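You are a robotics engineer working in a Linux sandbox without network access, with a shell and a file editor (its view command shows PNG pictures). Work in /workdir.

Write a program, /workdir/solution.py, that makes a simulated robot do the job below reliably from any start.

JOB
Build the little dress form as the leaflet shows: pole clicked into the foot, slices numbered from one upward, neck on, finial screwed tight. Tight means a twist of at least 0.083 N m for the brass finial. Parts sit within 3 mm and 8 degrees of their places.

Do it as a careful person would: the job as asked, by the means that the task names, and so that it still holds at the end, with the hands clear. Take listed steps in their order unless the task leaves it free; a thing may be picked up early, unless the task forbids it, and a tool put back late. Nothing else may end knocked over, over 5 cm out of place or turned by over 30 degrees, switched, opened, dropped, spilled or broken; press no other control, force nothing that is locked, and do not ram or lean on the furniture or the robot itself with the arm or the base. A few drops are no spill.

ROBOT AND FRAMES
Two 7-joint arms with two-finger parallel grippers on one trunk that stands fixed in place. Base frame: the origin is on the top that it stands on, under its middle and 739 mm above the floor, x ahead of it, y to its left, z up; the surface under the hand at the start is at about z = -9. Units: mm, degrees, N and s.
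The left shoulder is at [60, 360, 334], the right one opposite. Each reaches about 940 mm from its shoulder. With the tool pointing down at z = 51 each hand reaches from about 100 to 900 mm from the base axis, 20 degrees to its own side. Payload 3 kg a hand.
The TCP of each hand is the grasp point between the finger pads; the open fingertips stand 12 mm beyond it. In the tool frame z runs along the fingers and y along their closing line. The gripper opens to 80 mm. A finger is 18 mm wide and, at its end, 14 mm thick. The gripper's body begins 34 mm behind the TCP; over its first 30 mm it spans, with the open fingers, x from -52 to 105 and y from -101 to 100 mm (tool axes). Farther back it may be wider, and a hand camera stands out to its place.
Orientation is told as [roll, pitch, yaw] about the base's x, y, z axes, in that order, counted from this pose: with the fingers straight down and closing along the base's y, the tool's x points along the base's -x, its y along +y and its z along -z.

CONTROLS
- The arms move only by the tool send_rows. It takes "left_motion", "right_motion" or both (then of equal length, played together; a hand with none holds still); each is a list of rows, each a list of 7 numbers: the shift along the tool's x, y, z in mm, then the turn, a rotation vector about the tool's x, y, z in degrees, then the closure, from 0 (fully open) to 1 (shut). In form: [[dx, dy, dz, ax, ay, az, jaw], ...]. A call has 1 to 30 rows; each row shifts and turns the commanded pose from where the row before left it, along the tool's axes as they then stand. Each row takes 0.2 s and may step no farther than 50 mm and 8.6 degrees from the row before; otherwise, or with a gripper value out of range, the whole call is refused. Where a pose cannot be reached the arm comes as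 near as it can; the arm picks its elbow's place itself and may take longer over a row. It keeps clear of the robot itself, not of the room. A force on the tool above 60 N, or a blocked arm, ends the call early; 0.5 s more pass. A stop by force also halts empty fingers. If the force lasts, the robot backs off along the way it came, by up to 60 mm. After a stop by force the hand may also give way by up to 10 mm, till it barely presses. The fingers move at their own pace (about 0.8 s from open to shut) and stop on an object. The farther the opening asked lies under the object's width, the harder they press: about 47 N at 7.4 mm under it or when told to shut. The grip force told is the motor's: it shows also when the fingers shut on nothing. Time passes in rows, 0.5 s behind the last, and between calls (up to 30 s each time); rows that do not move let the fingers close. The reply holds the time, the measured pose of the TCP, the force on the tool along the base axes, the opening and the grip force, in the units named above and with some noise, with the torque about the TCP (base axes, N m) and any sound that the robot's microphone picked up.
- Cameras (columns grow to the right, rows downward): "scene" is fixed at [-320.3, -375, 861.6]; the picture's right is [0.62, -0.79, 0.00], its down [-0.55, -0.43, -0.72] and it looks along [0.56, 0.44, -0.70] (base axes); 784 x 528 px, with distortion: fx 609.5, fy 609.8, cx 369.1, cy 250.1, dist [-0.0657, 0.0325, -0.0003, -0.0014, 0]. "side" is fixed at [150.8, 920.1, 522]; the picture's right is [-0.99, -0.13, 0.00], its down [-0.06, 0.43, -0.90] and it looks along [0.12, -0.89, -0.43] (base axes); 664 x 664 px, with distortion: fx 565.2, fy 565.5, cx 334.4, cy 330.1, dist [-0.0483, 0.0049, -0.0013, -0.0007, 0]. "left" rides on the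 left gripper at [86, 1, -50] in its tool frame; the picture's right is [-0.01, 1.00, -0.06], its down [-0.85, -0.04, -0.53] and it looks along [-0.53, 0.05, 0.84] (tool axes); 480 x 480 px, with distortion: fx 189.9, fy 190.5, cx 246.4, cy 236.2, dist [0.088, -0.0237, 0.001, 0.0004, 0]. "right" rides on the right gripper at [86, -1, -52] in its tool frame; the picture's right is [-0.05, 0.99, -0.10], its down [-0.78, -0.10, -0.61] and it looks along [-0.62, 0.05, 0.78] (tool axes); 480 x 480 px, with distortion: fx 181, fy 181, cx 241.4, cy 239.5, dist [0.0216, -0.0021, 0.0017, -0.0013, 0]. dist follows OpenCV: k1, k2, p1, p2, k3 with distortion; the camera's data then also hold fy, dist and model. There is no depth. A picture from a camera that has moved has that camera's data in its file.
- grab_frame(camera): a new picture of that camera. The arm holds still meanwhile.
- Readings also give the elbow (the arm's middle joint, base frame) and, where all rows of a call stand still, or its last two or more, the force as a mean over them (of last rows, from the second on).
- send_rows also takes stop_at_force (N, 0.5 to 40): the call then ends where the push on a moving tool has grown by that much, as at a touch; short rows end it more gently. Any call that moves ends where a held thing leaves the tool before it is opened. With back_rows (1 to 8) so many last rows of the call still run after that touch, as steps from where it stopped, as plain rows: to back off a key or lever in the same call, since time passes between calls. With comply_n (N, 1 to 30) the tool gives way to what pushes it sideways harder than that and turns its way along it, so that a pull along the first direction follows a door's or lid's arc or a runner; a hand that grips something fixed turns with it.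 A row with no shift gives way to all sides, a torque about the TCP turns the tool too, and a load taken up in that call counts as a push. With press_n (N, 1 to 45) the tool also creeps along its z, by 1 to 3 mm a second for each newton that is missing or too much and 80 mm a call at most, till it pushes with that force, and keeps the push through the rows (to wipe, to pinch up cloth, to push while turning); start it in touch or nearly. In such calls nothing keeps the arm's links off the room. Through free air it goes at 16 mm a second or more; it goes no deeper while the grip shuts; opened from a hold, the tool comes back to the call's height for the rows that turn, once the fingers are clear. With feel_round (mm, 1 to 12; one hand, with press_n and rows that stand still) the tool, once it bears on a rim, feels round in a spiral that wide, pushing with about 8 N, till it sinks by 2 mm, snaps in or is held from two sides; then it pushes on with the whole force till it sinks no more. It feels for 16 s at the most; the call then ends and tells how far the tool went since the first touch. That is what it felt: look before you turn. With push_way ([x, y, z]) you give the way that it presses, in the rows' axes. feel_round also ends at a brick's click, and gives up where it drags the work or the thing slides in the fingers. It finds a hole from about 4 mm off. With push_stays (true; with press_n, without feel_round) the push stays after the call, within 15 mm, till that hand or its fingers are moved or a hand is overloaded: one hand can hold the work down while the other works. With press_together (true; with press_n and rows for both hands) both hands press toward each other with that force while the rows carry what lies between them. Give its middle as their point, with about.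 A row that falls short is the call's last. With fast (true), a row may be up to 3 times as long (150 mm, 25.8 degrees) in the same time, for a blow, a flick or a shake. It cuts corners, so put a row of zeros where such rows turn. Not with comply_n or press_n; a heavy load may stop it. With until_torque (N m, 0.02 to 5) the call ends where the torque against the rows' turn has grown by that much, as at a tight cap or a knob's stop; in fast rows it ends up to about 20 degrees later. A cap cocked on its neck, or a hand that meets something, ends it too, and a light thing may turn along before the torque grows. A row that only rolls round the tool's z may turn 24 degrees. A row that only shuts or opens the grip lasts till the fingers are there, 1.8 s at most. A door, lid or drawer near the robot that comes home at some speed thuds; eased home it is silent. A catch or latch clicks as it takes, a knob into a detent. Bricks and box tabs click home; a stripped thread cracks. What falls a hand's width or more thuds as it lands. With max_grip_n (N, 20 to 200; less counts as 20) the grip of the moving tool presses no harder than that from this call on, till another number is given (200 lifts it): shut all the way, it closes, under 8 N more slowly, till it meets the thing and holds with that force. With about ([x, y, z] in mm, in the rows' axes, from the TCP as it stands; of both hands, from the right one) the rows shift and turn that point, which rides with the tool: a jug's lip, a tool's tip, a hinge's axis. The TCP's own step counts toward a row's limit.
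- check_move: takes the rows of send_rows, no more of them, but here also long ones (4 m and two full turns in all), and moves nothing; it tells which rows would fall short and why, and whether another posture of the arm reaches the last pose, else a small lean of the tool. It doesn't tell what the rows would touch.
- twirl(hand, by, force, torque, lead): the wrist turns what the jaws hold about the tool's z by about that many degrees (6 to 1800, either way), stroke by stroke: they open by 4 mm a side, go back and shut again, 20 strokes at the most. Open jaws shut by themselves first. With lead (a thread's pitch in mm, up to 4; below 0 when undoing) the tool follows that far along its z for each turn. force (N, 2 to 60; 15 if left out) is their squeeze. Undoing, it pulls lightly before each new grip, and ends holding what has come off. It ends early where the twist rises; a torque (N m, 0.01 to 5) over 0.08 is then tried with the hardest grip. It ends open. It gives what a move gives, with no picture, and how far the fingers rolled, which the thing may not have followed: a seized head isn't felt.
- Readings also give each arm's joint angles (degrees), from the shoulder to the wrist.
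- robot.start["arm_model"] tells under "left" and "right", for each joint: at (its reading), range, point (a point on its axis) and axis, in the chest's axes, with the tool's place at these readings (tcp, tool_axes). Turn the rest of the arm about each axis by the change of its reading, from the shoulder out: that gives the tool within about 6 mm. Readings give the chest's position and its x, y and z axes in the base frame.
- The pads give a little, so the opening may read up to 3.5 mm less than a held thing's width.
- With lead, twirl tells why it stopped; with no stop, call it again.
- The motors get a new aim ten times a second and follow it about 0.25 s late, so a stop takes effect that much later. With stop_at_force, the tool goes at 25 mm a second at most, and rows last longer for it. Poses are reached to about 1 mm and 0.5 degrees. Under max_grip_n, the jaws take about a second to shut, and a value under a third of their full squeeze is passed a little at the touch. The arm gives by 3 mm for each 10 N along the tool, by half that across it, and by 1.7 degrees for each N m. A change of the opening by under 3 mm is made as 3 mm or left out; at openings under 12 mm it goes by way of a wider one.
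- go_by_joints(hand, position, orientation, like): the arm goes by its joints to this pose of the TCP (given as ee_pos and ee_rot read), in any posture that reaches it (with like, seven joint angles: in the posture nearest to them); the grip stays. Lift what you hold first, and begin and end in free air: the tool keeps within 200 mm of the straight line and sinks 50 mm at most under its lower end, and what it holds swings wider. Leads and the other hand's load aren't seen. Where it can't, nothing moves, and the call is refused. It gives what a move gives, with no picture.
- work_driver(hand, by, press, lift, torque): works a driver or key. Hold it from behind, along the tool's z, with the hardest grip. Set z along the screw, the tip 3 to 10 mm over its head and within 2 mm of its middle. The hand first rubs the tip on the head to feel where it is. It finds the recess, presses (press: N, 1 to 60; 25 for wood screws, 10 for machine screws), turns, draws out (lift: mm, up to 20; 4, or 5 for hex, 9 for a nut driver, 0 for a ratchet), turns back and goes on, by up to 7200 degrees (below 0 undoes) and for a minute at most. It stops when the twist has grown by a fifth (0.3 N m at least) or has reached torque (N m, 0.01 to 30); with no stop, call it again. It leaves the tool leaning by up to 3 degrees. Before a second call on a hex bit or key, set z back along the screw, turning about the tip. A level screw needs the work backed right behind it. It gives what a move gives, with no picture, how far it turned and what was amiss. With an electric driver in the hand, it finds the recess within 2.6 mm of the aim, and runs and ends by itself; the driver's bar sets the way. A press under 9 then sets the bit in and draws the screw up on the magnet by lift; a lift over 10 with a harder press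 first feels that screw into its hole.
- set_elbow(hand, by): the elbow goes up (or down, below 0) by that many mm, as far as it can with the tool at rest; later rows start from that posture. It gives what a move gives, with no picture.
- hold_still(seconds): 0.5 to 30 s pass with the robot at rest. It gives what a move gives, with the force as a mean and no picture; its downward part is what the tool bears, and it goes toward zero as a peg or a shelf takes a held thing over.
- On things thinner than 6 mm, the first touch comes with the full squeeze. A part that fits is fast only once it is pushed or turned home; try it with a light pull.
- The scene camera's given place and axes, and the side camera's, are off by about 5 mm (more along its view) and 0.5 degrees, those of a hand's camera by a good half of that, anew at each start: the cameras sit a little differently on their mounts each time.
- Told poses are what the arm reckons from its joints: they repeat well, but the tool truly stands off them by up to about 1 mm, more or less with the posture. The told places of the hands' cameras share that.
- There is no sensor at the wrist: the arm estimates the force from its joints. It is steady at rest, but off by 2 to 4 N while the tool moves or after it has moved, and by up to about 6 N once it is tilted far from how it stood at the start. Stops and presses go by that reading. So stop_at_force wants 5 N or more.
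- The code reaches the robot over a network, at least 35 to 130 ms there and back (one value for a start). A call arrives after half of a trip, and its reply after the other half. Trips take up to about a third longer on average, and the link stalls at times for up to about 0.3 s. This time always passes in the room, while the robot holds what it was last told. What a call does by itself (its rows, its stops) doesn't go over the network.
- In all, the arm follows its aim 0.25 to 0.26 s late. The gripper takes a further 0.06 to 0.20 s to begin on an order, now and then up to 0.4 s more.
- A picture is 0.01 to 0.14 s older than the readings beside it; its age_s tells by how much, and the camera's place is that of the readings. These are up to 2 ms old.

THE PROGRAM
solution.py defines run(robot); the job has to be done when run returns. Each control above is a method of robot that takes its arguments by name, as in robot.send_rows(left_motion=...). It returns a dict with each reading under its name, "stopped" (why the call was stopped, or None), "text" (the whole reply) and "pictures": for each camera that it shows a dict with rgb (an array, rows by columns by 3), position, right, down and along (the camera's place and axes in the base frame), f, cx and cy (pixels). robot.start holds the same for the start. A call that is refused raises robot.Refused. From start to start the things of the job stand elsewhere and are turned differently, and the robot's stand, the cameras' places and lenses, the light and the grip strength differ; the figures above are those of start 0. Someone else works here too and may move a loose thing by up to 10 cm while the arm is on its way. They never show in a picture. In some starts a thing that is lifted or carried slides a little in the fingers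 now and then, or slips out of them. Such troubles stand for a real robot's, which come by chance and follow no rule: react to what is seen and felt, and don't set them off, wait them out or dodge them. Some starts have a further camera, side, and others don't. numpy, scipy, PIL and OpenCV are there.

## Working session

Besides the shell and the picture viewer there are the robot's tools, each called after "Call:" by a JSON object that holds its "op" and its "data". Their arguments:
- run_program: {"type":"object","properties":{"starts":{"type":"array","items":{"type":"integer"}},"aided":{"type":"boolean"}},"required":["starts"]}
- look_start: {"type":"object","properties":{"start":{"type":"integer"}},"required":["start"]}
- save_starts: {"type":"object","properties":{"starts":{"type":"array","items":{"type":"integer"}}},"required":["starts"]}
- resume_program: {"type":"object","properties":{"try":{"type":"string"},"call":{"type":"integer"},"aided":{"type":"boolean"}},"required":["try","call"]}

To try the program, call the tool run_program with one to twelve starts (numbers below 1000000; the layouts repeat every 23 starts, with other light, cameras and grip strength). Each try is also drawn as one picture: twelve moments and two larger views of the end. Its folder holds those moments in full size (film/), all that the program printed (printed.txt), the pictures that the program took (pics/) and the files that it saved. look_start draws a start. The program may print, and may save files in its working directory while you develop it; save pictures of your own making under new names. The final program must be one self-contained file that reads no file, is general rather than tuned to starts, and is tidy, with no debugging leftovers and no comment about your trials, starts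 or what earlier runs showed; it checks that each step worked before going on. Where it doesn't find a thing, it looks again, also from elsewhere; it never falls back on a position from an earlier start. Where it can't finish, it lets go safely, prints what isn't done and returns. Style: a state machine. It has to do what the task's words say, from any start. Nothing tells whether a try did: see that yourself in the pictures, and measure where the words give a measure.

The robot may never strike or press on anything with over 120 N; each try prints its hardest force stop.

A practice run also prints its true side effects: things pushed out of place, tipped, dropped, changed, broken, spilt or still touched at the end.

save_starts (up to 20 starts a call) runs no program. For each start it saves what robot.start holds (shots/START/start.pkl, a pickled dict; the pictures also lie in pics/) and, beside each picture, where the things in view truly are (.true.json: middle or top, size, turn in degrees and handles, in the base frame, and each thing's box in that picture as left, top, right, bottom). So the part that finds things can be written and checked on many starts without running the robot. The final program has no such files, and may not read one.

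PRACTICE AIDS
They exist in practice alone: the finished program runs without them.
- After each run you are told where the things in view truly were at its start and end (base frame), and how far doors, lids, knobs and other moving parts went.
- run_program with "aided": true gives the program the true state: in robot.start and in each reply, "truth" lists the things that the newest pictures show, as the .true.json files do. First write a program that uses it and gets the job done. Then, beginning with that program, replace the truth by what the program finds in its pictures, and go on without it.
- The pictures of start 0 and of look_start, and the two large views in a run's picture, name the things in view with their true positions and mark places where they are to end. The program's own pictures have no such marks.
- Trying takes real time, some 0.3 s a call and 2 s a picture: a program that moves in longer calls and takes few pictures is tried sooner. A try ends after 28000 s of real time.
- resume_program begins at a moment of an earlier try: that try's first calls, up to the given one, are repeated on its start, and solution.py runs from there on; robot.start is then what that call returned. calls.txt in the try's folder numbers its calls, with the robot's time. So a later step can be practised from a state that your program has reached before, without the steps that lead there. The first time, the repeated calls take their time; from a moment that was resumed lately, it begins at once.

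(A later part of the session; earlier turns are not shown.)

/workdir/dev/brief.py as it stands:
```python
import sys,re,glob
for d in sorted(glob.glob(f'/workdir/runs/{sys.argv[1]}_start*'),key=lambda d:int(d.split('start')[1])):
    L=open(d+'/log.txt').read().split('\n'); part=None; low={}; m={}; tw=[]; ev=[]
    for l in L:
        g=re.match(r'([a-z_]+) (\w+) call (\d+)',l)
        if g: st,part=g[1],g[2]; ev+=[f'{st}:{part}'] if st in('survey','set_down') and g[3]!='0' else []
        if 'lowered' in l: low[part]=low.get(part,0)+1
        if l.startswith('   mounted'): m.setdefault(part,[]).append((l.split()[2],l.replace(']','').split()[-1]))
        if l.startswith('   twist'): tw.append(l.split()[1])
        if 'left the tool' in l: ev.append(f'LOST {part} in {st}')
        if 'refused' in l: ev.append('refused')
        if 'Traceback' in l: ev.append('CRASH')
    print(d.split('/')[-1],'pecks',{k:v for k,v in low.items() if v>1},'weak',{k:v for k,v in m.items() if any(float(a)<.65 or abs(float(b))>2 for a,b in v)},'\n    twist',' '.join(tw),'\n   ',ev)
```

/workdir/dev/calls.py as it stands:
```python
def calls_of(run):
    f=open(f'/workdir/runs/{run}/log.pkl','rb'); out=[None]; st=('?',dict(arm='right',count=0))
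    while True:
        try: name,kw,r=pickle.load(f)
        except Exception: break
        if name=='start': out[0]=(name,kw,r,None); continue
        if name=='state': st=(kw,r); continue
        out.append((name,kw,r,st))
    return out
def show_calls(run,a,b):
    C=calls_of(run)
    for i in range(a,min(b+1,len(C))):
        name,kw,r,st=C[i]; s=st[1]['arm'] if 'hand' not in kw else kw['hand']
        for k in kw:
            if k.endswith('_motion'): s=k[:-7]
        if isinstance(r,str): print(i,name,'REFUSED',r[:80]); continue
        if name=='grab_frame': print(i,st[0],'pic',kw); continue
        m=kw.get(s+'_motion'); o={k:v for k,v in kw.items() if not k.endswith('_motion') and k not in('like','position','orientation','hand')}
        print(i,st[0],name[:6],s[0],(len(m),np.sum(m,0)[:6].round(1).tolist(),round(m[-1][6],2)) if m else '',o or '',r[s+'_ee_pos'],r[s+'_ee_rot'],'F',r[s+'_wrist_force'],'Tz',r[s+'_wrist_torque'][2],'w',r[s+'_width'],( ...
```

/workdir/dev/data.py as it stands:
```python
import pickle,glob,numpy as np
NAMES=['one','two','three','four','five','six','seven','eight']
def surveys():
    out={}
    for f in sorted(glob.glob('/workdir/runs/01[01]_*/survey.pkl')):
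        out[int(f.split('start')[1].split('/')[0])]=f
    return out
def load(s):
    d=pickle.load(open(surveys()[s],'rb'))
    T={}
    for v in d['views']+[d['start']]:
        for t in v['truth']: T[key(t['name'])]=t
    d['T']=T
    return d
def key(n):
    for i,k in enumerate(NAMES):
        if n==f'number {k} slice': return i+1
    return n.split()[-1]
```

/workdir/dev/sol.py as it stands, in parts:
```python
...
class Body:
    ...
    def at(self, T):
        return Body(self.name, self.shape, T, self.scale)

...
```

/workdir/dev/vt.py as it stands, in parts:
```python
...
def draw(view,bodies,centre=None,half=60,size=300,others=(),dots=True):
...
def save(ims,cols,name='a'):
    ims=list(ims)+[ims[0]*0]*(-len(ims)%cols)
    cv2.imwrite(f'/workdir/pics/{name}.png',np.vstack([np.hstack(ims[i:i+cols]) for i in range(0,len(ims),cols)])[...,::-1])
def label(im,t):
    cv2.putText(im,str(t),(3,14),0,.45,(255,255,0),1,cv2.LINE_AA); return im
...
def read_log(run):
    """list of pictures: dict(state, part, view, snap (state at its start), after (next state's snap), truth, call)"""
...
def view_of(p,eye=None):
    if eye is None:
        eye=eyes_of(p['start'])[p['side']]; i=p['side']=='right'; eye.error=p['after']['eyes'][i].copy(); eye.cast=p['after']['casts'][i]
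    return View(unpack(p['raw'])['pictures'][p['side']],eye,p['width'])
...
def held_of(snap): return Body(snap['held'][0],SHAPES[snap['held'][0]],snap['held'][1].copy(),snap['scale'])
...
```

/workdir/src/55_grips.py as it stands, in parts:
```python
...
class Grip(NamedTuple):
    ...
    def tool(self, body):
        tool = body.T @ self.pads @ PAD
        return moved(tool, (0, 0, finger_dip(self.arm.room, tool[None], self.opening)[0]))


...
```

Call:
{"op": "run_program", "data": {"starts": [1013,1014,1015,1016,1018,1021,1023]}}

```text
start 1013: the program ran to its end; ended at 681 s after 407 calls; force stops 0; side effects: none; picture: runs/044_start1013/film.png
truly, at the start (base frame, mm): iron foot middle [322.0, -90.0, 33.0], turned 19.0 degrees; number one slice middle [373.0, -372.0, 12.0], turned 34.0 degrees; number two slice middle [281.0, 117.0, 12.0], turned -58.0 degrees; number three slice middle [202.0, -127.0, 10.0], turned -173.0 degrees; number four slice middle [504.0, 198.0, 11.0], turned -157.0 degrees; number five slice middle [451.0, -1.0, 12.0], turned -89.0 degrees; number six slice middle [377.0, -226.0, 12.0], turned -91.0 degrees; number seven slice middle [419.0, 97.0, 12.0], turned -74.0 degrees; number eight slice middle [486.0, -329.0, 12.0], turned 93.0 degrees; wooden neck middle [422.0, 211.0, 13.0], turned 35.0 degrees; flat pole middle [464.0, -181.0, 97.0], turned -87.0 degrees; brass finial middle [206.0, 213.0, 19.0], turned 128.0 degrees; leaflet middle [627.0, -161.0, 131.0], turned -87.0 degrees; blue work board middle [364.0, -78.0, 14.0], turned -87.0 degrees
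truly, at the end (base frame, mm): iron foot middle [324.0, -88.0, 33.0], turned 10.0 degrees; number one slice middle [324.0, -88.0, 70.0], turned 10.0 degrees; number two slice middle [323.0, -89.0, 85.0], turned -170.0 degrees; number three slice middle [324.0, -89.0, 101.0], turned -170.0 degrees; number four slice middle [324.0, -88.0, 117.0], turned -170.0 degrees; number five slice middle [324.0, -88.0, 133.0], turned 7.0 degrees; number six slice middle [324.0, -88.0, 149.0], turned 9.0 degrees; number seven slice middle [324.0, -89.0, 164.0], turned -170.0 degrees; number eight slice middle [324.0, -88.0, 180.0], turned 10.0 degrees; wooden neck middle [324.0, -88.0, 197.0], turned 10.0 degrees; flat pole middle [324.0, -88.0, 128.0], turned 10.0 degrees; brass finial middle [324.0, -88.0, 223.0], turned -145.0 degrees
FETCH: slice 8 did not come up
FETCH: slice 8 did not come up
SET_DOWN: the right arm was stopped on its way: stopped (right hand): the held thing left the tool; the commanded pose is now the measured one
The finial has taken a twist of at least 0.20 N m.
The dress form is built.

start 1014: the program ran to its end; ended at 687 s after 395 calls; force stops 0; side effects: none; picture: runs/044_start1014/film.png
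truly, at the start (base frame, mm): iron foot middle [395.0, -51.0, 26.0], turned -1.0 degrees; number one slice middle [218.0, -55.0, 7.0], turned 89.0 degrees; number two slice middle [348.0, -250.0, 7.0], turned 47.0 degrees; number three slice middle [245.0, 48.0, 7.0], turned -88.0 degrees; number four slice middle [372.0, 233.0, 7.0], turned -45.0 degrees; number five slice middle [445.0, 140.0, 7.0], turned -41.0 degrees; number six slice middle [365.0, 68.0, 7.0], turned 138.0 degrees; number seven slice middle [219.0, -235.0, 7.0], turned -5.0 degrees; number eight slice middle [337.0, -414.0, 4.0], turned -107.0 degrees; wooden neck middle [439.0, 258.0, 8.0], turned 28.0 degrees; flat pole middle [423.0, -167.0, 86.0], turned -88.0 degrees; brass finial middle [479.0, 221.0, 13.0], turned 104.0 degrees; leaflet middle [615.0, -129.0, 126.0], turned -98.0 degrees; blue work board middle [341.0, -60.0, 8.0], turned -93.0 degrees; orange t-shirt middle [359.0, 440.0, 24.0], its own corners (two of the hem, then the upper outer ends) [[370.0, 405.0, 0.0], [375.0, 431.0, -5.0], [448.0, 491.0, -5.0], [256.0, 418.0, -5.0]], the middle of its top edge [344.0, 484.0, -5.0], 21% lying open
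truly, at the end (base frame, mm): iron foot middle [396.0, -51.0, 26.0], turned -5.0 degrees; number one slice middle [395.0, -50.0, 61.0], turned 175.0 degrees; number two slice middle [396.0, -51.0, 75.0], turned -5.0 degrees; number three slice middle [395.0, -50.0, 90.0], turned 174.0 degrees; number four slice middle [396.0, -51.0, 105.0], turned -3.0 degrees; number five slice middle [396.0, -51.0, 120.0], turned -5.0 degrees; number six slice middle [395.0, -50.0, 135.0], turned 174.0 degrees; number seven slice middle [396.0, -51.0, 149.0], turned -5.0 degrees; number eight slice middle [396.0, -51.0, 164.0], turned -6.0 degrees; wooden neck middle [395.0, -51.0, 180.0], turned -5.0 degrees; flat pole middle [396.0, -51.0, 116.0], turned -5.0 degrees; brass finial middle [396.0, -51.0, 204.0], turned -120.0 degrees
INSPECT: the pole is not to be seen in its place
FETCH: the fingers missed slice 3
The finial has taken a twist of at least 0.25 N m.
The dress form is built.

start 1015: the program ran to its end; ended at 636 s after 385 calls; force stops 0; side effects: none; picture: runs/044_start1015/film.png
truly, at the start (base frame, mm): iron foot middle [368.0, 106.0, 29.0], turned -148.0 degrees; number one slice middle [420.0, 274.0, 8.0], turned -173.0 degrees; number two slice middle [305.0, 246.0, 8.0], turned -92.0 degrees; number three slice middle [218.0, 0.0, 8.0], turned -114.0 degrees; number four slice middle [206.0, 315.0, 8.0], turned -132.0 degrees; number five slice middle [393.0, -37.0, 8.0], turned 150.0 degrees; number six slice middle [319.0, -217.0, 8.0], turned 128.0 degrees; number seven slice middle [204.0, 395.0, 8.0], turned 7.0 degrees; number eight slice middle [524.0, -177.0, 8.0], turned -11.0 degrees; wooden neck middle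 [392.0, 414.0, 9.0], turned 175.0 degrees; flat pole middle [458.0, -2.0, 93.0], turned -84.0 degrees; brass finial middle [246.0, 247.0, 15.0], turned -127.0 degrees; leaflet middle [612.0, 177.0, 126.0], turned -83.0 degrees; blue work board middle [352.0, 96.0, 9.0], turned -84.0 degrees; orange t-shirt middle [262.0, 611.0, 24.0], its own corners (two of the hem, then the upper outer ends) [[279.0, 578.0, 0.0], [280.0, 605.0, -5.0], [340.0, 677.0, -5.0], [164.0, 572.0, -5.0]], the middle of its top edge [239.0, 652.0, -4.0], 21% lying open
truly, at the end (base frame, mm): iron foot middle [369.0, 106.0, 29.0], turned -148.0 degrees; number one slice middle [369.0, 106.0, 66.0], turned -149.0 degrees; number two slice middle [369.0, 107.0, 82.0], turned -149.0 degrees; number three slice middle [369.0, 107.0, 97.0], turned -149.0 degrees; number four slice middle [369.0, 106.0, 113.0], turned -149.0 degrees; number five slice middle [368.0, 106.0, 129.0], turned -149.0 degrees; number six slice middle [369.0, 106.0, 145.0], turned -148.0 degrees; number seven slice middle [369.0, 106.0, 161.0], turned 32.0 degrees; number eight slice middle [369.0, 106.0, 177.0], turned -149.0 degrees; wooden neck middle [369.0, 106.0, 194.0], turned -149.0 degrees; flat pole middle [369.0, 106.0, 125.0], turned -149.0 degrees; brass finial middle [369.0, 106.0, 219.0], turned -169.0 degrees; leaflet middle [612.0, 177.0, 126.0], turned -83.0 degrees
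The finial has taken a twist of at least 0.17 N m.
The dress form is built.

start 1016: the program ran to its end; ended at 569 s after 355 calls; force stops 0; side effects: none; picture: runs/044_start1016/film.png
truly, at the start (base frame, mm): iron foot middle [334.0, 4.0, 29.0], turned -179.0 degrees; number one slice middle [432.0, -175.0, 9.0], turned -126.0 degrees; number two slice middle [226.0, 159.0, 8.0], turned -115.0 degrees; number three slice middle [453.0, -26.0, 9.0], turned 0.0 degrees; number four slice middle [370.0, 208.0, 9.0], turned -149.0 degrees; number five slice middle [472.0, 140.0, 9.0], turned 155.0 degrees; number six slice middle [244.0, -215.0, 9.0], turned 46.0 degrees; number seven slice middle [261.0, -89.0, 9.0], turned 80.0 degrees; number eight slice middle [415.0, -340.0, 9.0], turned 48.0 degrees; wooden neck middle [290.0, 297.0, 10.0], turned 41.0 degrees; flat pole middle [445.0, -113.0, 89.0], turned 85.0 degrees; brass finial middle [247.0, 325.0, 14.0], turned -128.0 degrees; leaflet middle [638.0, -47.0, 129.0], turned -94.0 degrees; orange t-shirt middle [373.0, 519.0, 27.0], its own corners (two of the hem, then the upper outer ends) [[384.0, 484.0, 3.0], [389.0, 510.0, -2.0], [463.0, 569.0, -3.0], [270.0, 499.0, -2.0]], the middle of its top edge [359.0, 564.0, -2.0], 21% lying open
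truly, at the end (base frame, mm): iron foot middle [334.0, 5.0, 29.0], turned -180.0 degrees; number one slice middle [334.0, 5.0, 63.0], turned 179.0 degrees; number two slice middle [334.0, 5.0, 78.0], turned 178.0 degrees; number three slice middle [334.0, 5.0, 93.0], turned -1.0 degrees; number four slice middle [334.0, 5.0, 108.0], turned -179.0 degrees; number five slice middle [334.0, 5.0, 123.0], turned -179.0 degrees; number six slice middle [334.0, 5.0, 137.0], turned 3.0 degrees; number seven slice middle [334.0, 5.0, 152.0], turned 0.0 degrees; number eight slice middle [334.0, 5.0, 167.0], turned -180.0 degrees; wooden neck middle [334.0, 6.0, 183.0], turned 0.0 degrees; flat pole middle [334.0, 5.0, 119.0], turned -180.0 degrees; brass finial middle [334.0, 5.0, 207.0], turned 126.0 degrees
The finial has taken a twist of at least 0.14 N m.
The dress form is built.

start 1018: the program ran to its end; ended at 783 s after 460 calls; force stops 0; side effects: none; picture: runs/044_start1018/film.png
truly, at the start (base frame, mm): iron foot middle [285.0, -44.0, 24.0], turned 6.0 degrees; number one slice middle [168.0, -106.0, 4.0], turned 135.0 degrees; number two slice middle [183.0, 235.0, 3.0], turned 114.0 degrees; number three slice middle [180.0, -271.0, 4.0], turned -145.0 degrees; number four slice middle [441.0, 144.0, 4.0], turned 68.0 degrees; number five slice middle [426.0, 287.0, 4.0], turned -80.0 degrees; number six slice middle [328.0, 190.0, 4.0], turned -165.0 degrees; number seven slice middle [306.0, -177.0, 4.0], turned -150.0 degrees; number eight slice middle [392.0, -282.0, 4.0], turned -172.0 degrees; wooden neck middle [237.0, 116.0, 5.0], turned 178.0 degrees; flat pole middle [373.0, -117.0, 84.0], turned 82.0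 degrees; brass finial middle [234.0, 314.0, 11.0], turned 73.0 degrees; leaflet middle [561.0, -38.0, 124.0], turned -98.0 degrees; blue work board middle [299.0, -3.0, 5.0], turned -98.0 degrees; orange t-shirt middle [338.0, 518.0, 21.0], its own corners (two of the hem, then the upper outer ends) [[346.0, 482.0, -2.0], [353.0, 509.0, -8.0], [430.0, 564.0, -8.0], [233.0, 504.0, -8.0]], the middle of its top edge [326.0, 564.0, -7.0], 21% lying open
truly, at the end (base frame, mm): iron foot middle [284.0, -43.0, 24.0], turned 5.0 degrees; number one slice middle [284.0, -43.0, 58.0], turned -175.0 degrees; number two slice middle [284.0, -43.0, 73.0], turned 4.0 degrees; number three slice middle [284.0, -44.0, 88.0], turned -174.0 degrees; number four slice middle [284.0, -43.0, 103.0], turned 6.0 degrees; number five slice middle [284.0, -43.0, 118.0], turned -174.0 degrees; number six slice middle [284.0, -44.0, 133.0], turned -173.0 degrees; number seven slice middle [284.0, -43.0, 148.0], turned -175.0 degrees; number eight slice middle [285.0, -43.0, 163.0], turned 5.0 degrees; wooden neck middle [284.0, -43.0, 179.0], turned -175.0 degrees; flat pole middle [284.0, -43.0, 114.0], turned -175.0 degrees; brass finial middle [284.0, -43.0, 203.0], turned 126.0 degrees
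FETCH: slice 3 is not where it was
LINE_UP: the left arm was stopped on its way: stopped (left hand): the held thing left the tool; the commanded pose is now the measured one
The finial has taken a twist of at least 0.27 N m.
The dress form is built.

start 1021: the program ran to its end; ended at 375 s after 218 calls; force stops 0; side effects: none; picture: runs/044_start1021/film.png
truly, at the start (base frame, mm): iron foot middle [382.0, -170.0, 26.0], turned -93.0 degrees; number one slice middle [446.0, 27.0, 6.0], turned 91.0 degrees; number two slice middle [265.0, -166.0, 6.0], turned 117.0 degrees; number three slice middle [229.0, 67.0, 6.0], turned 104.0 degrees; number four slice middle [383.0, 218.0, 1.0], turned -24.0 degrees; number five slice middle [381.0, -287.0, 6.0], turned -14.0 degrees; number six slice middle [369.0, -36.0, 6.0], turned -115.0 degrees; number seven slice middle [406.0, -413.0, 6.0], turned -3.0 degrees; number eight slice middle [559.0, -432.0, 5.0], turned 19.0 degrees; wooden neck middle [453.0, 104.0, 7.0], turned 129.0 degrees; flat pole middle [476.0, -249.0, 86.0], turned -86.0 degrees; brass finial middle [281.0, 173.0, 11.0], turned -40.0 degrees; leaflet middle [636.0, -98.0, 126.0], turned -84.0 degrees; blue work board middle [375.0, -156.0, 8.0], turned -84.0 degrees; orange t-shirt middle [289.0, 371.0, 24.0], its own corners (two of the hem, then the upper outer ends) [[306.0, 339.0, 0.0], [306.0, 366.0, -6.0], [367.0, 438.0, -6.0], [191.0, 333.0, -6.0]], the middle of its top edge [266.0, 413.0, -5.0], 21% lying open
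truly, at the end (base frame, mm): iron foot middle [383.0, -170.0, 26.0], turned -93.0 degrees; number one slice middle [454.0, 32.0, 6.0], turned 99.0 degrees; number two slice middle [265.0, -166.0, 6.0], turned 117.0 degrees; number three slice middle [229.0, 67.0, 6.0], turned 104.0 degrees; number four slice middle [383.0, 218.0, 1.0], turned -24.0 degrees; number five slice middle [381.0, -287.0, 6.0], turned -14.0 degrees; number six slice middle [365.0, -36.0, 6.0], turned -112.0 degrees; number seven slice middle [406.0, -413.0, 6.0], turned -3.0 degrees; number eight slice middle [559.0, -432.0, 5.0], turned 19.0 degrees; wooden neck middle [453.0, 104.0, 7.0], turned 129.0 degrees; flat pole middle [469.0, -176.0, 29.0], turned -95.0 degrees; brass finial middle [281.0, 174.0, 11.0], turned -40.0 degrees
LOWER: the pole did not go onto the form
LINE_UP: the pole is not in the fingers as it should be
FETCH: the pole is not where it was
LOWER: the pole did not go onto the form
LOWER: the pole did not go onto the form
LOWER: the pole did not go onto the form
SET_DOWN: no place to lay the pole down
LOWER: the pole did not go onto the form
SET_DOWN: no place to lay the pole down
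Not done: the pole, slice 1, slice 2, slice 3, slice 4, slice 5, slice 6, slice 7, slice 8, the neck, the finial

start 1023: the program ran to its end; ended at 608 s after 377 calls; force stops 0; side effects: none; picture: runs/044_start1023/film.png
truly, at the start (base frame, mm): iron foot middle [343.0, -45.0, 27.0], turned -171.0 degrees; number one slice middle [334.0, 76.0, 6.0], turned 137.0 degrees; number two slice middle [204.0, 91.0, 6.0], turned -121.0 degrees; number three slice middle [196.0, -92.0, 4.0], turned -113.0 degrees; number four slice middle [396.0, 290.0, 6.0], turned -101.0 degrees; number five slice middle [450.0, -6.0, 6.0], turned -115.0 degrees; number six slice middle [383.0, -226.0, 6.0], turned 121.0 degrees; number seven slice middle [523.0, -337.0, 6.0], turned -112.0 degrees; number eight slice middle [276.0, -320.0, 6.0], turned 44.0 degrees; wooden neck middle [454.0, 175.0, 7.0], turned 111.0 degrees; flat pole middle [462.0, -162.0, 91.0], turned 95.0 degrees; brass finial middle [412.0, 183.0, 13.0], turned 108.0 degrees; leaflet middle [622.0, -43.0, 125.0], turned -84.0 degrees; blue work board middle [358.0, -62.0, 8.0], turned -85.0 degrees
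truly, at the end (base frame, mm): iron foot middle [344.0, -45.0, 27.0], turned -172.0 degrees; number one slice middle [344.0, -45.0, 64.0], turned -173.0 degrees; number two slice middle [344.0, -45.0, 80.0], turned -174.0 degrees; number three slice middle [344.0, -45.0, 96.0], turned -172.0 degrees; number four slice middle [343.0, -45.0, 112.0], turned -172.0 degrees; number five slice middle [344.0, -45.0, 128.0], turned -170.0 degrees; number six slice middle [344.0, -45.0, 144.0], turned -173.0 degrees; number seven slice middle [344.0, -45.0, 160.0], turned 8.0 degrees; number eight slice middle [344.0, -45.0, 175.0], turned 7.0 degrees; wooden neck middle [344.0, -45.0, 192.0], turned -172.0 degrees; flat pole middle [344.0, -45.0, 123.0], turned -172.0 degrees; brass finial middle [344.0, -45.0, 218.0], turned 47.0 degrees
FETCH: slice 5 did not come up
The finial has taken a twist of at least 0.23 N m.
The dress form is built.
```

```bash
cd /workdir && python3 dev/brief.py 044; cut -c1-190 runs/044_start1021/log.txt | head -120
```

```text
044_start1013 pecks {'4': 5} weak {'finial': [('0.64', '-1.27')]} 
    twist -0.02/0.07 0.05/0.07 -0.03/0.26 0.00/0.07 -0.01/0.05 0.00/0.07 0.04/0.12 -0.02/0.06 0.01/0.07 0.24/0.04 0.27/0.04 
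    ['LOST 8 in fetch', 'LOST 8 in fetch', 'set_down:8', 'refused', 'refused', 'LOST 8 in set_down', 'LOST 8 in set_down', 'survey:8']
044_start1014 pecks {} weak {'pole': [('0.74', '3.05'), ('0.76', '0.43')], '1': [('0.98', '2.03')], '8': [('0.64', '0.34')], 'neck': [('0.6', '1.97')], 'finial': [('0.6', '-0.69')]} 
    twist -0.01/0.04 0.00/0.06 0.02/0.04 0.00/0.04 -0.01/0.05 0.00/0.07 0.00/0.04 -0.01/0.04 0.00/0.04 0.01/0.05 0.30/0.05 0.29/0.03 
    ['survey:pole', 'survey:3']
044_start1015 pecks {} weak {'1': [('0.93', '2.37')], 'finial': [('0.64', '-0.51')]} 
    twist 0.01/0.14 0.02/0.18 -0.01/0.04 0.01/0.06 0.01/0.04 0.00/0.03 0.00/0.05 -0.01/0.04 0.00/0.09 0.00/0.07 0.06/0.09 0.05/0.04 0.45/0.07 0.08/0.07 0.23/0.06 
    ['set_down:8']
044_start1016 pecks {'3': 2} weak {'neck': [('0.52', '0.77')]} 
    twist 0.05/0.19 -0.01/0.05 -0.01/0.03 0.01/0.07 0.00/0.04 0.00/0.04 0.01/0.04 0.00/0.04 0.19/0.05 0.41/0.06 
    ['set_down:neck', 'set_down:finial']
044_start1018 pecks {'pole': 2} weak {} 
    twist -0.02/0.07 -0.08/0.25 -0.06/0.20 -0.04/0.06 0.02/0.25 0.01/0.21 0.00/0.05 -0.01/0.06 -0.01/0.05 0.00/0.04 0.32/0.05 0.43/0.10 
    ['survey:3', 'set_down:8', 'LOST 8 in line_up', 'LOST 8 in line_up', 'survey:8', 'set_down:8']
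044_start1021 pecks {'pole': 19} weak {} 
    twist  
    ['survey:pole', 'survey:pole', 'set_down:pole', 'set_down:pole', 'set_down:pole']
044_start1023 pecks {'neck': 5} weak {} 
    twist 0.07/0.14 0.01/0.06 -0.01/0.08 -0.01/0.06 0.00/0.04 0.00/0.04 -0.01/0.04 -0.03/0.05 0.01/0.07 0.01/0.22 0.47/0.05 0.28/0.05 
    ['set_down:8']
survey pole call 0 pic 0 t 0.0
   slice 1 [0.91 0.59 0.31]
   slice 7 [0.94 0.84 0.72]
   slice 5 [0.86 0.85 0.78]
   slice 1 [0.84 0.86 0.76]
   slice 3 [0.92 0.87 0.82]
   slice 8 [0.83 0.63 0.42]
   slice 4 [0.94 0.88 0.86]
   slice 6 [0.9  0.86 0.83]
   slice 2 [0.82 0.89 0.83]
   slice 6 [0.72 0.58 0.46]
   guess neck [280.26 172.98   0.29] [0.37, 0.36]
   guess finial [281.43 172.82   9.95] [0.85, 0.58]
   guess neck [453.01 103.21   6.51] [0.92, 0.68]
   pole [0.67]
   studs [0.35]
   eyes [array([ 2.54,  0.17, -3.02]), array([1.1 , 0.06, 0.14])] scale 1.002 cpu 21 {8: 6, 'finial': 18}
fetch pole call 27 pic 10 t 44.5
   recognise pole 0.75
   studs [0.14]
   load 1 0.48 [  -0.91   -0.81 -142.51]
   load 2 0.53 [  -4.1    -0.27 -149.38]
   load 3 0.44 [  -8.32   -1.07 -153.14]
   load 4 0.26 [121.37  -0.35 -84.01]
   load 5 0.34 [ 102.83    5.99 -111.16]
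   load 6 0.6 [ -10.91   -0.77 -148.42]
   held right [ -10.91   -0.77 -148.42] [-0.2  5.7  3.9] w 10.1 tool [ 475.2 -250.7  208.3] [ 0.2  0.2 93.4]
line_up pole call 36 pic 12 t 77.7
   load 1 0.46 [ -10.3    -0.58 -149.09]
   load 2 0.58 [  -5.33   -0.48 -144.26]
   load 3 0.53 [  -7.13   -0.5  -137.9 ]
   load 4 0.59 [  -6.71   -0.64 -141.44]
   load 5 0.49 [ -13.27   -0.84 -141.64]
   load 6 0.66 [  -0.81   -0.44 -155.62]
   held right [  -0.81   -0.44 -155.62] [-0.5  0.2  4.4] w 10.1 tool [ 382.9 -171.7  221.5] [ 0.4 -0.1 83.6]
   hover off [-0.07 -0.48 12.02] form [ 381.83 -171.52   -0.42] 87.7 
lower pole call 40 pic 13 t 84.2
   ! 46 send_rows ['stopped in row 3 (right hand): the force on the tool changed by as much as was asked; the ']
   lowered -9.3 [0. 0.] off [0.97 0.33]
LOWER: the pole did not go onto the form
recover pole call 46 pic 13 t 89.6
line_up pole call 48 pic 13 t 92.4
   held right [  -0.81   -0.44 -155.62] [-0.5  0.2  4.4] w 3.6 tool [ 386.1 -138.7  223.6] [ 0.4 -0.1 83.5]
   hover off [ 3.13 32.52 14.12] form [ 381.83 -171.52   -0.42] 87.7 
LINE_UP: the pole is not in the fingers as it should be
recover pole call 50 pic 14 t 93.5
survey pole call 53 pic 14 t 98.4
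   slice 1 [0.91 0.6  0.35]
   slice 7 [0.94 0.87 0.74]
   slice 1 [0.91 0.82 0.66]
   slice 8 [0.82 0.54 0.4 ]
   slice 5 [0.91 0.86 0.84]
   slice 3 [0.92 0.86 0.78]
   slice 4 [0.95 0.89 0.83]
   slice 2 [0.92 0.85 0.77]
   slice 6 [0.8  0.59 0.38]
   slice 2 [0.78 0.59 0.57]
   slice 6 [0.88 0.86 0.83]
   guess neck [284.34 172.64   3.11] [0.37, 0.38]
   guess finial [281.34 172.66  10.26] [0.8, 0.51]
   guess neck [452.96 102.99   6.85] [0.94, 0.75]
   guess pole [431.96 -17.83   4.41] [0, 0.73]
   pole [0.12, 0.13, 0.63]
   studs [0.48 0.11]
   eyes [array([ 2.44,  0.71, -3.07]), array([1.06, 0.1 , 0.06])] scale 1.002 cpu 32 {8: 6, 'finial': 18, 'pole': 90}
fetch pole call 76 pic 24 t 137.2
   recognise pole 0.95
   studs [0.   0.03]
FETCH: the pole is not where it was
recover pole call 79 pic 25 t 173.7
   recognise pole 0.96
   studs [0.   0.15]
survey pole call 83 pic 26 t 178.5
   slice 1 [0.9  0.63 0.34]
   slice 7 [0.93 0.88 0.72]
   slice 8 [0.74 0.6  0.41]
   slice 5 [0.91 0.85 0.77]
   slice 1 [0.93 0.85 0.83]
   slice 3 [0.92 0.86 0.77]
   slice 4 [0.93 0.86 0.86]
   slice 2 [0.79 0.51 0.6 ]
   slice 6 [0.89 0.85 0.86]
   slice 2 [0.91 0.87 0.78]
   slice 6 [0.8  0.59 0.36]
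   guess neck [283.75 172.58   2.74] [0.33, 0.37]
   guess finial [281.15 172.95   9.94] [0.81, 0.45]
   guess neck [452.87 103.08   6.76] [0.93, 0.67]
   guess pole [432.94 -16.88   4.07] [0, 0.85]
   pole [0.13, 0.15, 0.75]
   studs [0.44 0.27]
   eyes [array([ 2.42,  0.4 , -3.11]), array([1.26, 0.04, 0.14])] scale 1.002 cpu 35 {8: 6, 'finial': 18, 'pole': 90}
fetch pole call 106 pic 36 t 215.8
   recognise pole 0.91
   studs [0.46 0.05]
   load 1 0.88 [ 47.13  -0.01 -25.82]
   held right [ 47.13  -0.01 -25.82] [ 71.7  -3.4 -88.8] w 15.8 tool [445.6 -32.7  76. ] [  1.6 -18.3 -46.3]
line_up pole call 115 pic 38 t 260.8
   load 1 0.24 [ 47.36  -0.59 -26.05]
   load 2 0.83 [ 44.32  -0.24 -22.35]
   held right [ 44.32  -0.24 -22.35] [ 74.6  -5.  -88.7] w 15.8 tool [ 371.6 -170.1  114.3] [  1.2  74.7 173.5]
   hover off [ 0.02 -0.41 12.04] form [ 381.26 -170.83   -0.72] 87.4 
lower pole call 119 pic 39 t 270.1
   ! 121 send_rows ['stopped in row 2 (right hand): the force on the tool changed by as much as was asked; the ']
   lowered -3.1 [0. 0.] off [-0.29  0.15]
   ! 124 send_rows ['stopped in row 3 (right hand): the force on the tool changed by as much as was asked; the ']
   lowered -3.2 [0. 0.] off [-0.06  0.08]
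   ! 127 send_rows ['stopped in row 3 (right hand): the force on the tool changed by as much as was asked; the ']
   lowered -3.5 [0.  1.4] off [0.25 0.87]
   ! 134 send_rows ['stopped in row 3 (right hand): the force on the tool changed by as much as was asked; the ']
   lowered -2.6 [-1.33  0.43] off [-0.46  0.82]
   ! 141 send_rows ['stopped in row 3 (right hand): the force on the tool changed by as much as was asked; the ']
   lowered -3.9 [-0.82 -1.13] off [-1.4  -1.49]
   ! 144 send_rows ['stopped in row 3 (right hand): the force on the tool changed by as much as was asked; the ']
   lowered -3.7 [ 0.82 -1.13] off [ 0.52 -0.64]
   ! 147 send_rows ['stopped in row 3 (right hand): the force on the tool changed by as much as was asked; the ']
   lowered -3.6 [1.33 0.43] off [1.22 0.65]
LOWER: the pole did not go onto the form
recover pole call 148 pic 39 t 296.9
line_up pole call 150 pic 39 t 299.8
   load 1 0.71 [ 44.85  -0.37 -22.3 ]
```

```bash
cd /workdir && cat runs/043_start1018/printed.txt | tail -8; sed -n '195,330p' runs/043_start1018/calls.txt | awk '{printf "%s:%s:%s ", $1,$2,substr($4,1,4); if (NF>4) printf "[%s] ", $0} END {print ""}'; ls runs/043_start1018/pics | grep png | tail -42 | tr '\n' ' '
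```

```text
FETCH: the fingers missed slice 8
FETCH: slice 8 did not come up
LOWER: the neck did not go onto the form
The finial has taken a twist of at least 0.09 N m.
The dress form is built.
195:291.6:send 196:292.4:send 197:295.1:send 198:296.7:send 199:297.9:send 200:298.0:grab 201:300.6:send 202:302.9:go_b 203:304.8:go_b 204:304.9:grab 205:305.9:send 206:307.9:send 207:309.0:send 208:310.5:hold 209:311.5:send 210:313.3:send 211:313.4:grab 212:316.0:send 213:317.1:go_b 214:317.1:grab 215:318.2:send 216:320.2:send 217:321.6:send 218:323.0:send 219:323.5:send 220:325.0:hold 221:326.0:send 222:327.6:send 223:327.7:grab 224:330.5:send 225:332.6:go_b 226:332.7:grab 227:333.7:send 228:335.7:send 229:337.1:send 230:338.5:send 231:339.4:send 232:339.5:grab 233:348.5:go_b 234:350.5:send 235:352.8:send 236:354.2:send 237:355.2:send 238:356.1:send 239:356.2:grab 240:359.4:go_b 241:360.8:send 242:363.5:go_b 243:365.2:go_b 244:365.3:grab 245:366.3:send 246:368.3:send 247:369.7:send 248:371.1:send 249:372.1:send 250:372.2:grab 251:376.9:go_b 252:376.9:grab 253:378.5:send 254:379.3:send 255:382.5:send 256:384.1:send 257:385.2:send 258:385.3:grab 259:389.9:go_b 260:391.3:send 261:394.0:go_b 262:395.0:go_b 263:395.1:grab 264:396.1:send 265:398.1:send 266:399.6:send 267:401.0:send 268:402.0:send 269:402.1:grab 270:403.6:go_b 271:404.9:go_b 272:405.0:grab 273:406.6:send 274:407.4:send 275:409.4:send 276:410.2:send 277:411.0:send 278:411.8:send 279:412.6:send 280:413.9:send 281:414.7:send 282:415.4:send 283:416.7:send 284:417.4:send 285:418.2:send 286:419.0:send 287:419.8:send 288:421.0:send 289:421.8:send 290:422.6:send 291:423.4:send 292:424.2:send 293:424.9:send 294:425.7:send 295:427.0:send 296:427.8:send 297:428.6:send 298:429.4:send 299:430.2:send 300:431.5:send 301:432.2:send 302:433.0:send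 303:434.3:send 304:435.1:send 305:436.6:hold 306:437.8:send 307:438.9:go_b 308:439.0:grab 309:440.4:send 310:441.2:send 311:443.3:send 312:444.1:send 313:444.9:send 314:446.8:send 315:448.2:send 316:449.4:send 317:449.5:grab 318:453.1:send 319:457.3:go_b 320:457.4:grab 321:458.4:send 322:460.4:send 323:461.8:send 324:463.1:send 325:464.1:send 326:464.2:grab 327:468.1:go_b 328:468.2:grab 329:469.4:send 330:470.1:send 
108_right.png 115_right.png 120_left.png 127_left.png 129_left.png 136_left.png 139_left.png 146_left.png 149_left.png 156_left.png 159_left.png 166_left.png 169_left.png 176_left.png 179_left.png 186_left.png 188_left.png 195_left.png 200_right.png 207_right.png 210_right.png 232_right.png 236_right.png 243_right.png 247_right.png 256_right.png 259_right.png 266_right.png 274_right.png 279_left.png 286_left.png 288_left.png 294_left.png 300_right.png 306_right.png 309_right.png 347_right.png 356_right.png 360_right.png 366_right.png 368_right.png 471_right.png 
```

```bash
cd /workdir && sed -n 80,200p dev/vt.py; cat dev/poler.py dev/poles.py | head -80; sed -n '120,200p' runs/044_start1021/log.txt | grep -v "   !" | cut -c1-170
```

```text
def why(arm,q,opening):
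    m,r,l=arm.chain.cover(q,arm.hand(opening)); mv=l>=2; out=[]
    for b in arm.room.stand+arm.room.around+list(arm.room.things.values()):
        g=b.gap(m[:,mv],(r+8*(l<6))[mv]); i=np.unravel_index(g.argmin(),g.shape); out.append((round(g.min()),b.name,int(l[mv][i[1]]),m[:,mv][i].round().tolist()))
    th,sz,tl=arm.other.chain.cover(arm.other.park_q[None],HAND_ROUGH)
    ap=cdist(m.reshape(-1,3),th[0]).reshape(len(q),len(r),-1)-r[:,None]-sz; i=np.unravel_index(ap.argmin(),ap.shape); out.append((round(ap.min()-10),'other',int(l[i[1]]),int(tl[i[2]])))
    far,near=l>=5,l<=1; own=norm(m[:,far,None]-m[:,None,near],axis=-1)-r[far,None]-r[near]; out.append((round(own.min()-10),'own'))
    return sorted(out,key=lambda x:x[0])[:2]
def unpack(r):
    r=dict(r); r['pictures']={k:{**p,'rgb':cv2.imdecode(p['rgb'],1)} for k,p in r.get('pictures',{}).items()}
    return r
def read_log(run):
    """list of pictures: dict(state, part, view, snap (state at its start), after (next state's snap), truth, call)"""
    import glob
    f=open(glob.glob(f'/workdir/runs/{run}/log.pkl')[0],'rb'); out=[]; rd={}; n=0; pend=[]
    while True:
        try: name,kw,r=pickle.load(f)
        except Exception: break
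        if name=='start': st=unpack(r); rd.update(r); continue
        if name=='state':
            for p in pend: p['after']=r
            pend=[]; state,snap=kw,r; continue
        n+=1
        if isinstance(r,str): continue
        if name!='grab_frame': rd.update(r); continue
        side=kw['camera']; out.append(dict(state=state,part=ORDER[min(snap['count'],10)],snap=snap,after=snap,raw=r,side=side,width=rd[side+'_width'],call=n,start=st,k=len(pend),truth={key_(t['name']):t for t in r.get('truth',[])})); pend.append(out[-1])
    return out
def view_of(p,eye=None):
    if eye is None:
        eye=eyes_of(p['start'])[p['side']]; i=p['side']=='right'; eye.error=p['after']['eyes'][i].copy(); eye.cast=p['after']['casts'][i]
    return View(unpack(p['raw'])['pictures'][p['side']],eye,p['width'])
def thing_of(snap,k):
    T,sc=snap['things'][k]; return Body(k,form_shape(snap['count']) if k=='form' else SHAPES[k],T.copy(),sc)
def held_of(snap): return Body(snap['held'][0],SHAPES[snap['held'][0]],snap['held'][1].copy(),snap['scale'])
def hs(b):
    H=DOWN@b.T; return np.r_[H[:3,3],Rotation.from_matrix(H[:3,:3]).as_euler('xyz',degrees=True)].round(1)
exec(open('/workdir/dev/calls.py').read())
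def tours(run):
    """list of surveys: list of picture records"""
    P=[p for p in read_log(run) if p['state']=='survey']; out=[]
    for p in P:
        if p['k']==0: out.append([])
        out[-1].append(p)
    return out
def tour_views(S,after=False):
    eyes=eyes_of(S[0]['start']); sn=S[0]['after' if after else 'snap']
    for i,s in enumerate(('left','right')): eyes[s].error=sn['eyes'][i].copy(); eyes[s].cast=sn['casts'][i]
    T={}
    for p in S: T.update(p['truth'])
    return [view_of(p,eyes[p['side']]) for p in S],T
def new_room(): return Room([np.array([60,360,334.]),np.array([60,-360,334.])])
import collections
N=collections.Counter()
for s in map(int,sys.argv[1:]):
    link,room,L,R,T=layout_room(s); rng=np.random.default_rng(s); base=dict(room.things); out=[]; name='pole'
    for rep in range(4):
        room.things={k:b for k,b in base.items() if k!='pole'}
        f=room.things.pop('foot',None) or room.things['form']; room.things['form']=Body('form',form_shape(0),f.T,f.scale)
        for _ in range(2000):
            u=rng.uniform(0,1); foot=base[name].T[:3,3]*(1-u)+f.T[:3,3]*u+rng.normal(0,30,3); b=resting(name,foot,room,(90,0,rng.uniform(0,360)))
            b=resting(name,b.world(np.array([0,0,167.])),room,(90,0,yaw_of(b.T)))
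            pts=np.vstack([b.outline,row_of(b.T[:3,3],b.world(b.shape.height*UP),22)])
            if min(o.gap(pts).min() for o in room.things.values())>8: break
        room.things[name]=b; t=time.time()
        for a in (L,R): a.held=None; link.readings[a.side+'_joint angles']=a.park_q
        g=choose_grip((L,R),room,b,Hold.SIDES) or choose_grip((L,R),room,b,Hold.SNUG)
        tag=f'{apply(inv(room.board),b.middle)[:2].round()}'
        if g is None: out.append(f'{tag} NO GRIP'); N['none']+=1; continue
        a=g.arm; tool=g.tool(b); a.held=b.at(inv(tool)@b.T); del room.things[name]; link.readings[a.side+'_width']=g.opening-14; link.readings[a.side+'_joint angles']=g.q
        rel=np.degrees(np.arccos(-a.held.T[2,2]))*np.sign(a.held.T[0,2])
        if np.isfinite(mount_costs(a,room.things['form'],[a.held],a.release)): out.append(f'rel {rel:.0f} at {g.pads[2,3]:.0f} mount'); N['mount']+=1; continue
        try:
            tool,q=choose_rest(a,room,False); B=a.held.at(tool@a.held.T); n=len(a.route(q,[])); N['rest']+=1
            out.append(f'rel {rel:.0f} lean {np.degrees(np.arccos(B.T[2,2])):.0f} drop {B.outline[:,2].min()-room.board[2,3]:.0f} n{n} {time.time()-t:.0f}s')
        except Trouble as e: out.append(f'{tag} rel {rel:.0f} FAIL {str(e)[:8]}'); N['fail']+=1
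    print(s,' | '.join(out))
print(N)
sol.DEBUG=True
for a in sys.argv[1:]:
    run,k=a.split(':'); S=tours(run)[int(k)]; V,T=tour_views(S,True); sn=S[0]['after']
    room=new_room(); room.furnish(sn['board'],sn['scale'])
    room.things={k:thing_of(sn,k) for k in sn['things'] if k!='pole' and not isinstance(k,tuple)}
    t=time.process_time(); p=find_pole(V,room)
    print(a,'cpu %.0f'%(time.process_time()-t),p and (p.middle,round(tilt_of(p.T)),round(yaw_of(p.T))),'true',[T['pole'][k] for k in ('centre','tilt','yaw')] if 'pole' in T else None)
   load 1 0.71 [ 44.85  -0.37 -22.3 ]
   load 2 0.72 [ 43.55  -0.41 -21.87]
   held right [ 43.55  -0.41 -21.87] [ 74.9  -5.8 -88.6] w 15.8 tool [ 371.  -169.4  113.2] [  1.2  74.8 172.4]
   hover off [-0.49 -0.04 11.87] form [ 381.2  -170.62   -0.73] 87.0 
lower pole call 153 pic 40 t 303.1
   lowered -4.1 [0. 0.] off [-0.22  0.13]
LOWER: the pole did not go onto the form
recover pole call 155 pic 40 t 304.9
line_up pole call 157 pic 40 t 307.8
   load 1 0.81 [ 44.12  -0.44 -22.18]
   held right [ 44.12  -0.44 -22.18] [ 74.9  -6.  -88.5] w 15.8 tool [ 370.9 -169.6  113.7] [  1.2  74.9 172.1]
   hover off [-0.43 -0.26 11.74] form [ 381.17 -170.56   -0.73] 87.5 
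lower pole call 160 pic 41 t 310.2
   lowered -3.1 [0. 0.] off [0.34 0.13]
   lowered -3.0 [0. 0.] off [0.05 0.21]
   lowered -4.0 [-1.21  0.7 ] off [-1.61  0.77]
LOWER: the pole did not go onto the form
recover pole call 170 pic 41 t 319.6
set_down pole call 172 pic 41 t 322.4
SET_DOWN: no place to lay the pole down
recover pole call 172 pic 41 t 322.4
line_up pole call 174 pic 41 t 325.3
   load 1 0.81 [ 44.66  -0.41 -22.15]
   held right [ 44.66  -0.41 -22.15] [ 75.1  -5.7 -88.7] w 15.8 tool [ 371.4 -169.7  114.2] [  1.5  74.9 172.9]
   hover off [ 0.12 -0.09 11.76] form [ 381.13 -170.82   -0.74] 87.3 
lower pole call 177 pic 42 t 328.0
   lowered -2.7 [0. 0.] off [-0.09  0.9 ]
   lowered -3.5 [0. 0.] off [-0.19 -1.32]
   lowered -2.5 [-1.21 -0.7 ] off [-0.06  0.69]
   lowered -3.6 [ 0.29 -1.37] off [-0.79 -2.42]
   lowered -3.7 [ 1.39 -0.15] off [ 1.42 -0.28]
   lowered -2.9 [0.57 1.28] off [0.3  1.47]
   lowered -2.5 [-1.04  0.94] off [0.1  1.12]
LOWER: the pole did not go onto the form
recover pole call 210 pic 42 t 358.3
line_up pole call 212 pic 42 t 361.1
   held right [ 44.66  -0.41 -22.15] [ 75.1  -5.7 -88.7] w 15.8 tool [ 370.  -169.   153.2] [  0.9  75.  172.3]
   hover off [-1.28  0.61 50.76] form [ 381.13 -170.82   -0.74] 87.3 
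set_down pole call 212 pic 42 t 361.1
SET_DOWN: no place to lay the pole down
recover pole call 212 pic 42 t 361.1
leave pole call 214 pic 42 t 364.1
set_down pole call 214 pic 42 t 364.1
Not done: the pole, slice 1, slice 2, slice 3, slice 4, slice 5, slice 6, slice 7, slice 8, the neck, the finial
```

```bash
cd /workdir && cat dev/calls.py; ./py <<'E'
P=read_log('044_start1021')
ims=[]
for i in (10,11,12,37,38,39):
    p=P[i]; v=view_of(p)
    bs=[]
    if p['after']['held'] and i!=10: h=held_of(p['after']); bs=[h.at(v.tool@h.T)]
    ims.append(label(draw(v,bs,None,240,600,dots=i in (38,)),f"{i} {p['state']}"))
save(ims,3)
E
```

```text
def calls_of(run):
    f=open(f'/workdir/runs/{run}/log.pkl','rb'); out=[None]; st=('?',dict(arm='right',count=0))
    while True:
        try: name,kw,r=pickle.load(f)
        except Exception: break
        if name=='start': out[0]=(name,kw,r,None); continue
        if name=='state': st=(kw,r); continue
        out.append((name,kw,r,st))
    return out
def show_calls(run,a,b):
    C=calls_of(run)
    for i in range(a,min(b+1,len(C))):
        name,kw,r,st=C[i]; s=st[1]['arm'] if 'hand' not in kw else kw['hand']
        for k in kw:
            if k.endswith('_motion'): s=k[:-7]
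        if isinstance(r,str): print(i,name,'REFUSED',r[:80]); continue
        if name=='grab_frame': print(i,st[0],'pic',kw); continue
        m=kw.get(s+'_motion'); o={k:v for k,v in kw.items() if not k.endswith('_motion') and k not in('like','position','orientation','hand')}
        print(i,st[0],name[:6],s[0],(len(m),np.sum(m,0)[:6].round(1).tolist(),round(m[-1][6],2)) if m else '',o or '',r[s+'_ee_pos'],r[s+'_ee_rot'],'F',r[s+'_wrist_force'],'Tz',r[s+'_wrist_torque'][2],'w',r[s+'_width'],(r['stopped'] or '')[:30],r.get('heard',''),'t',r['clock'])
```

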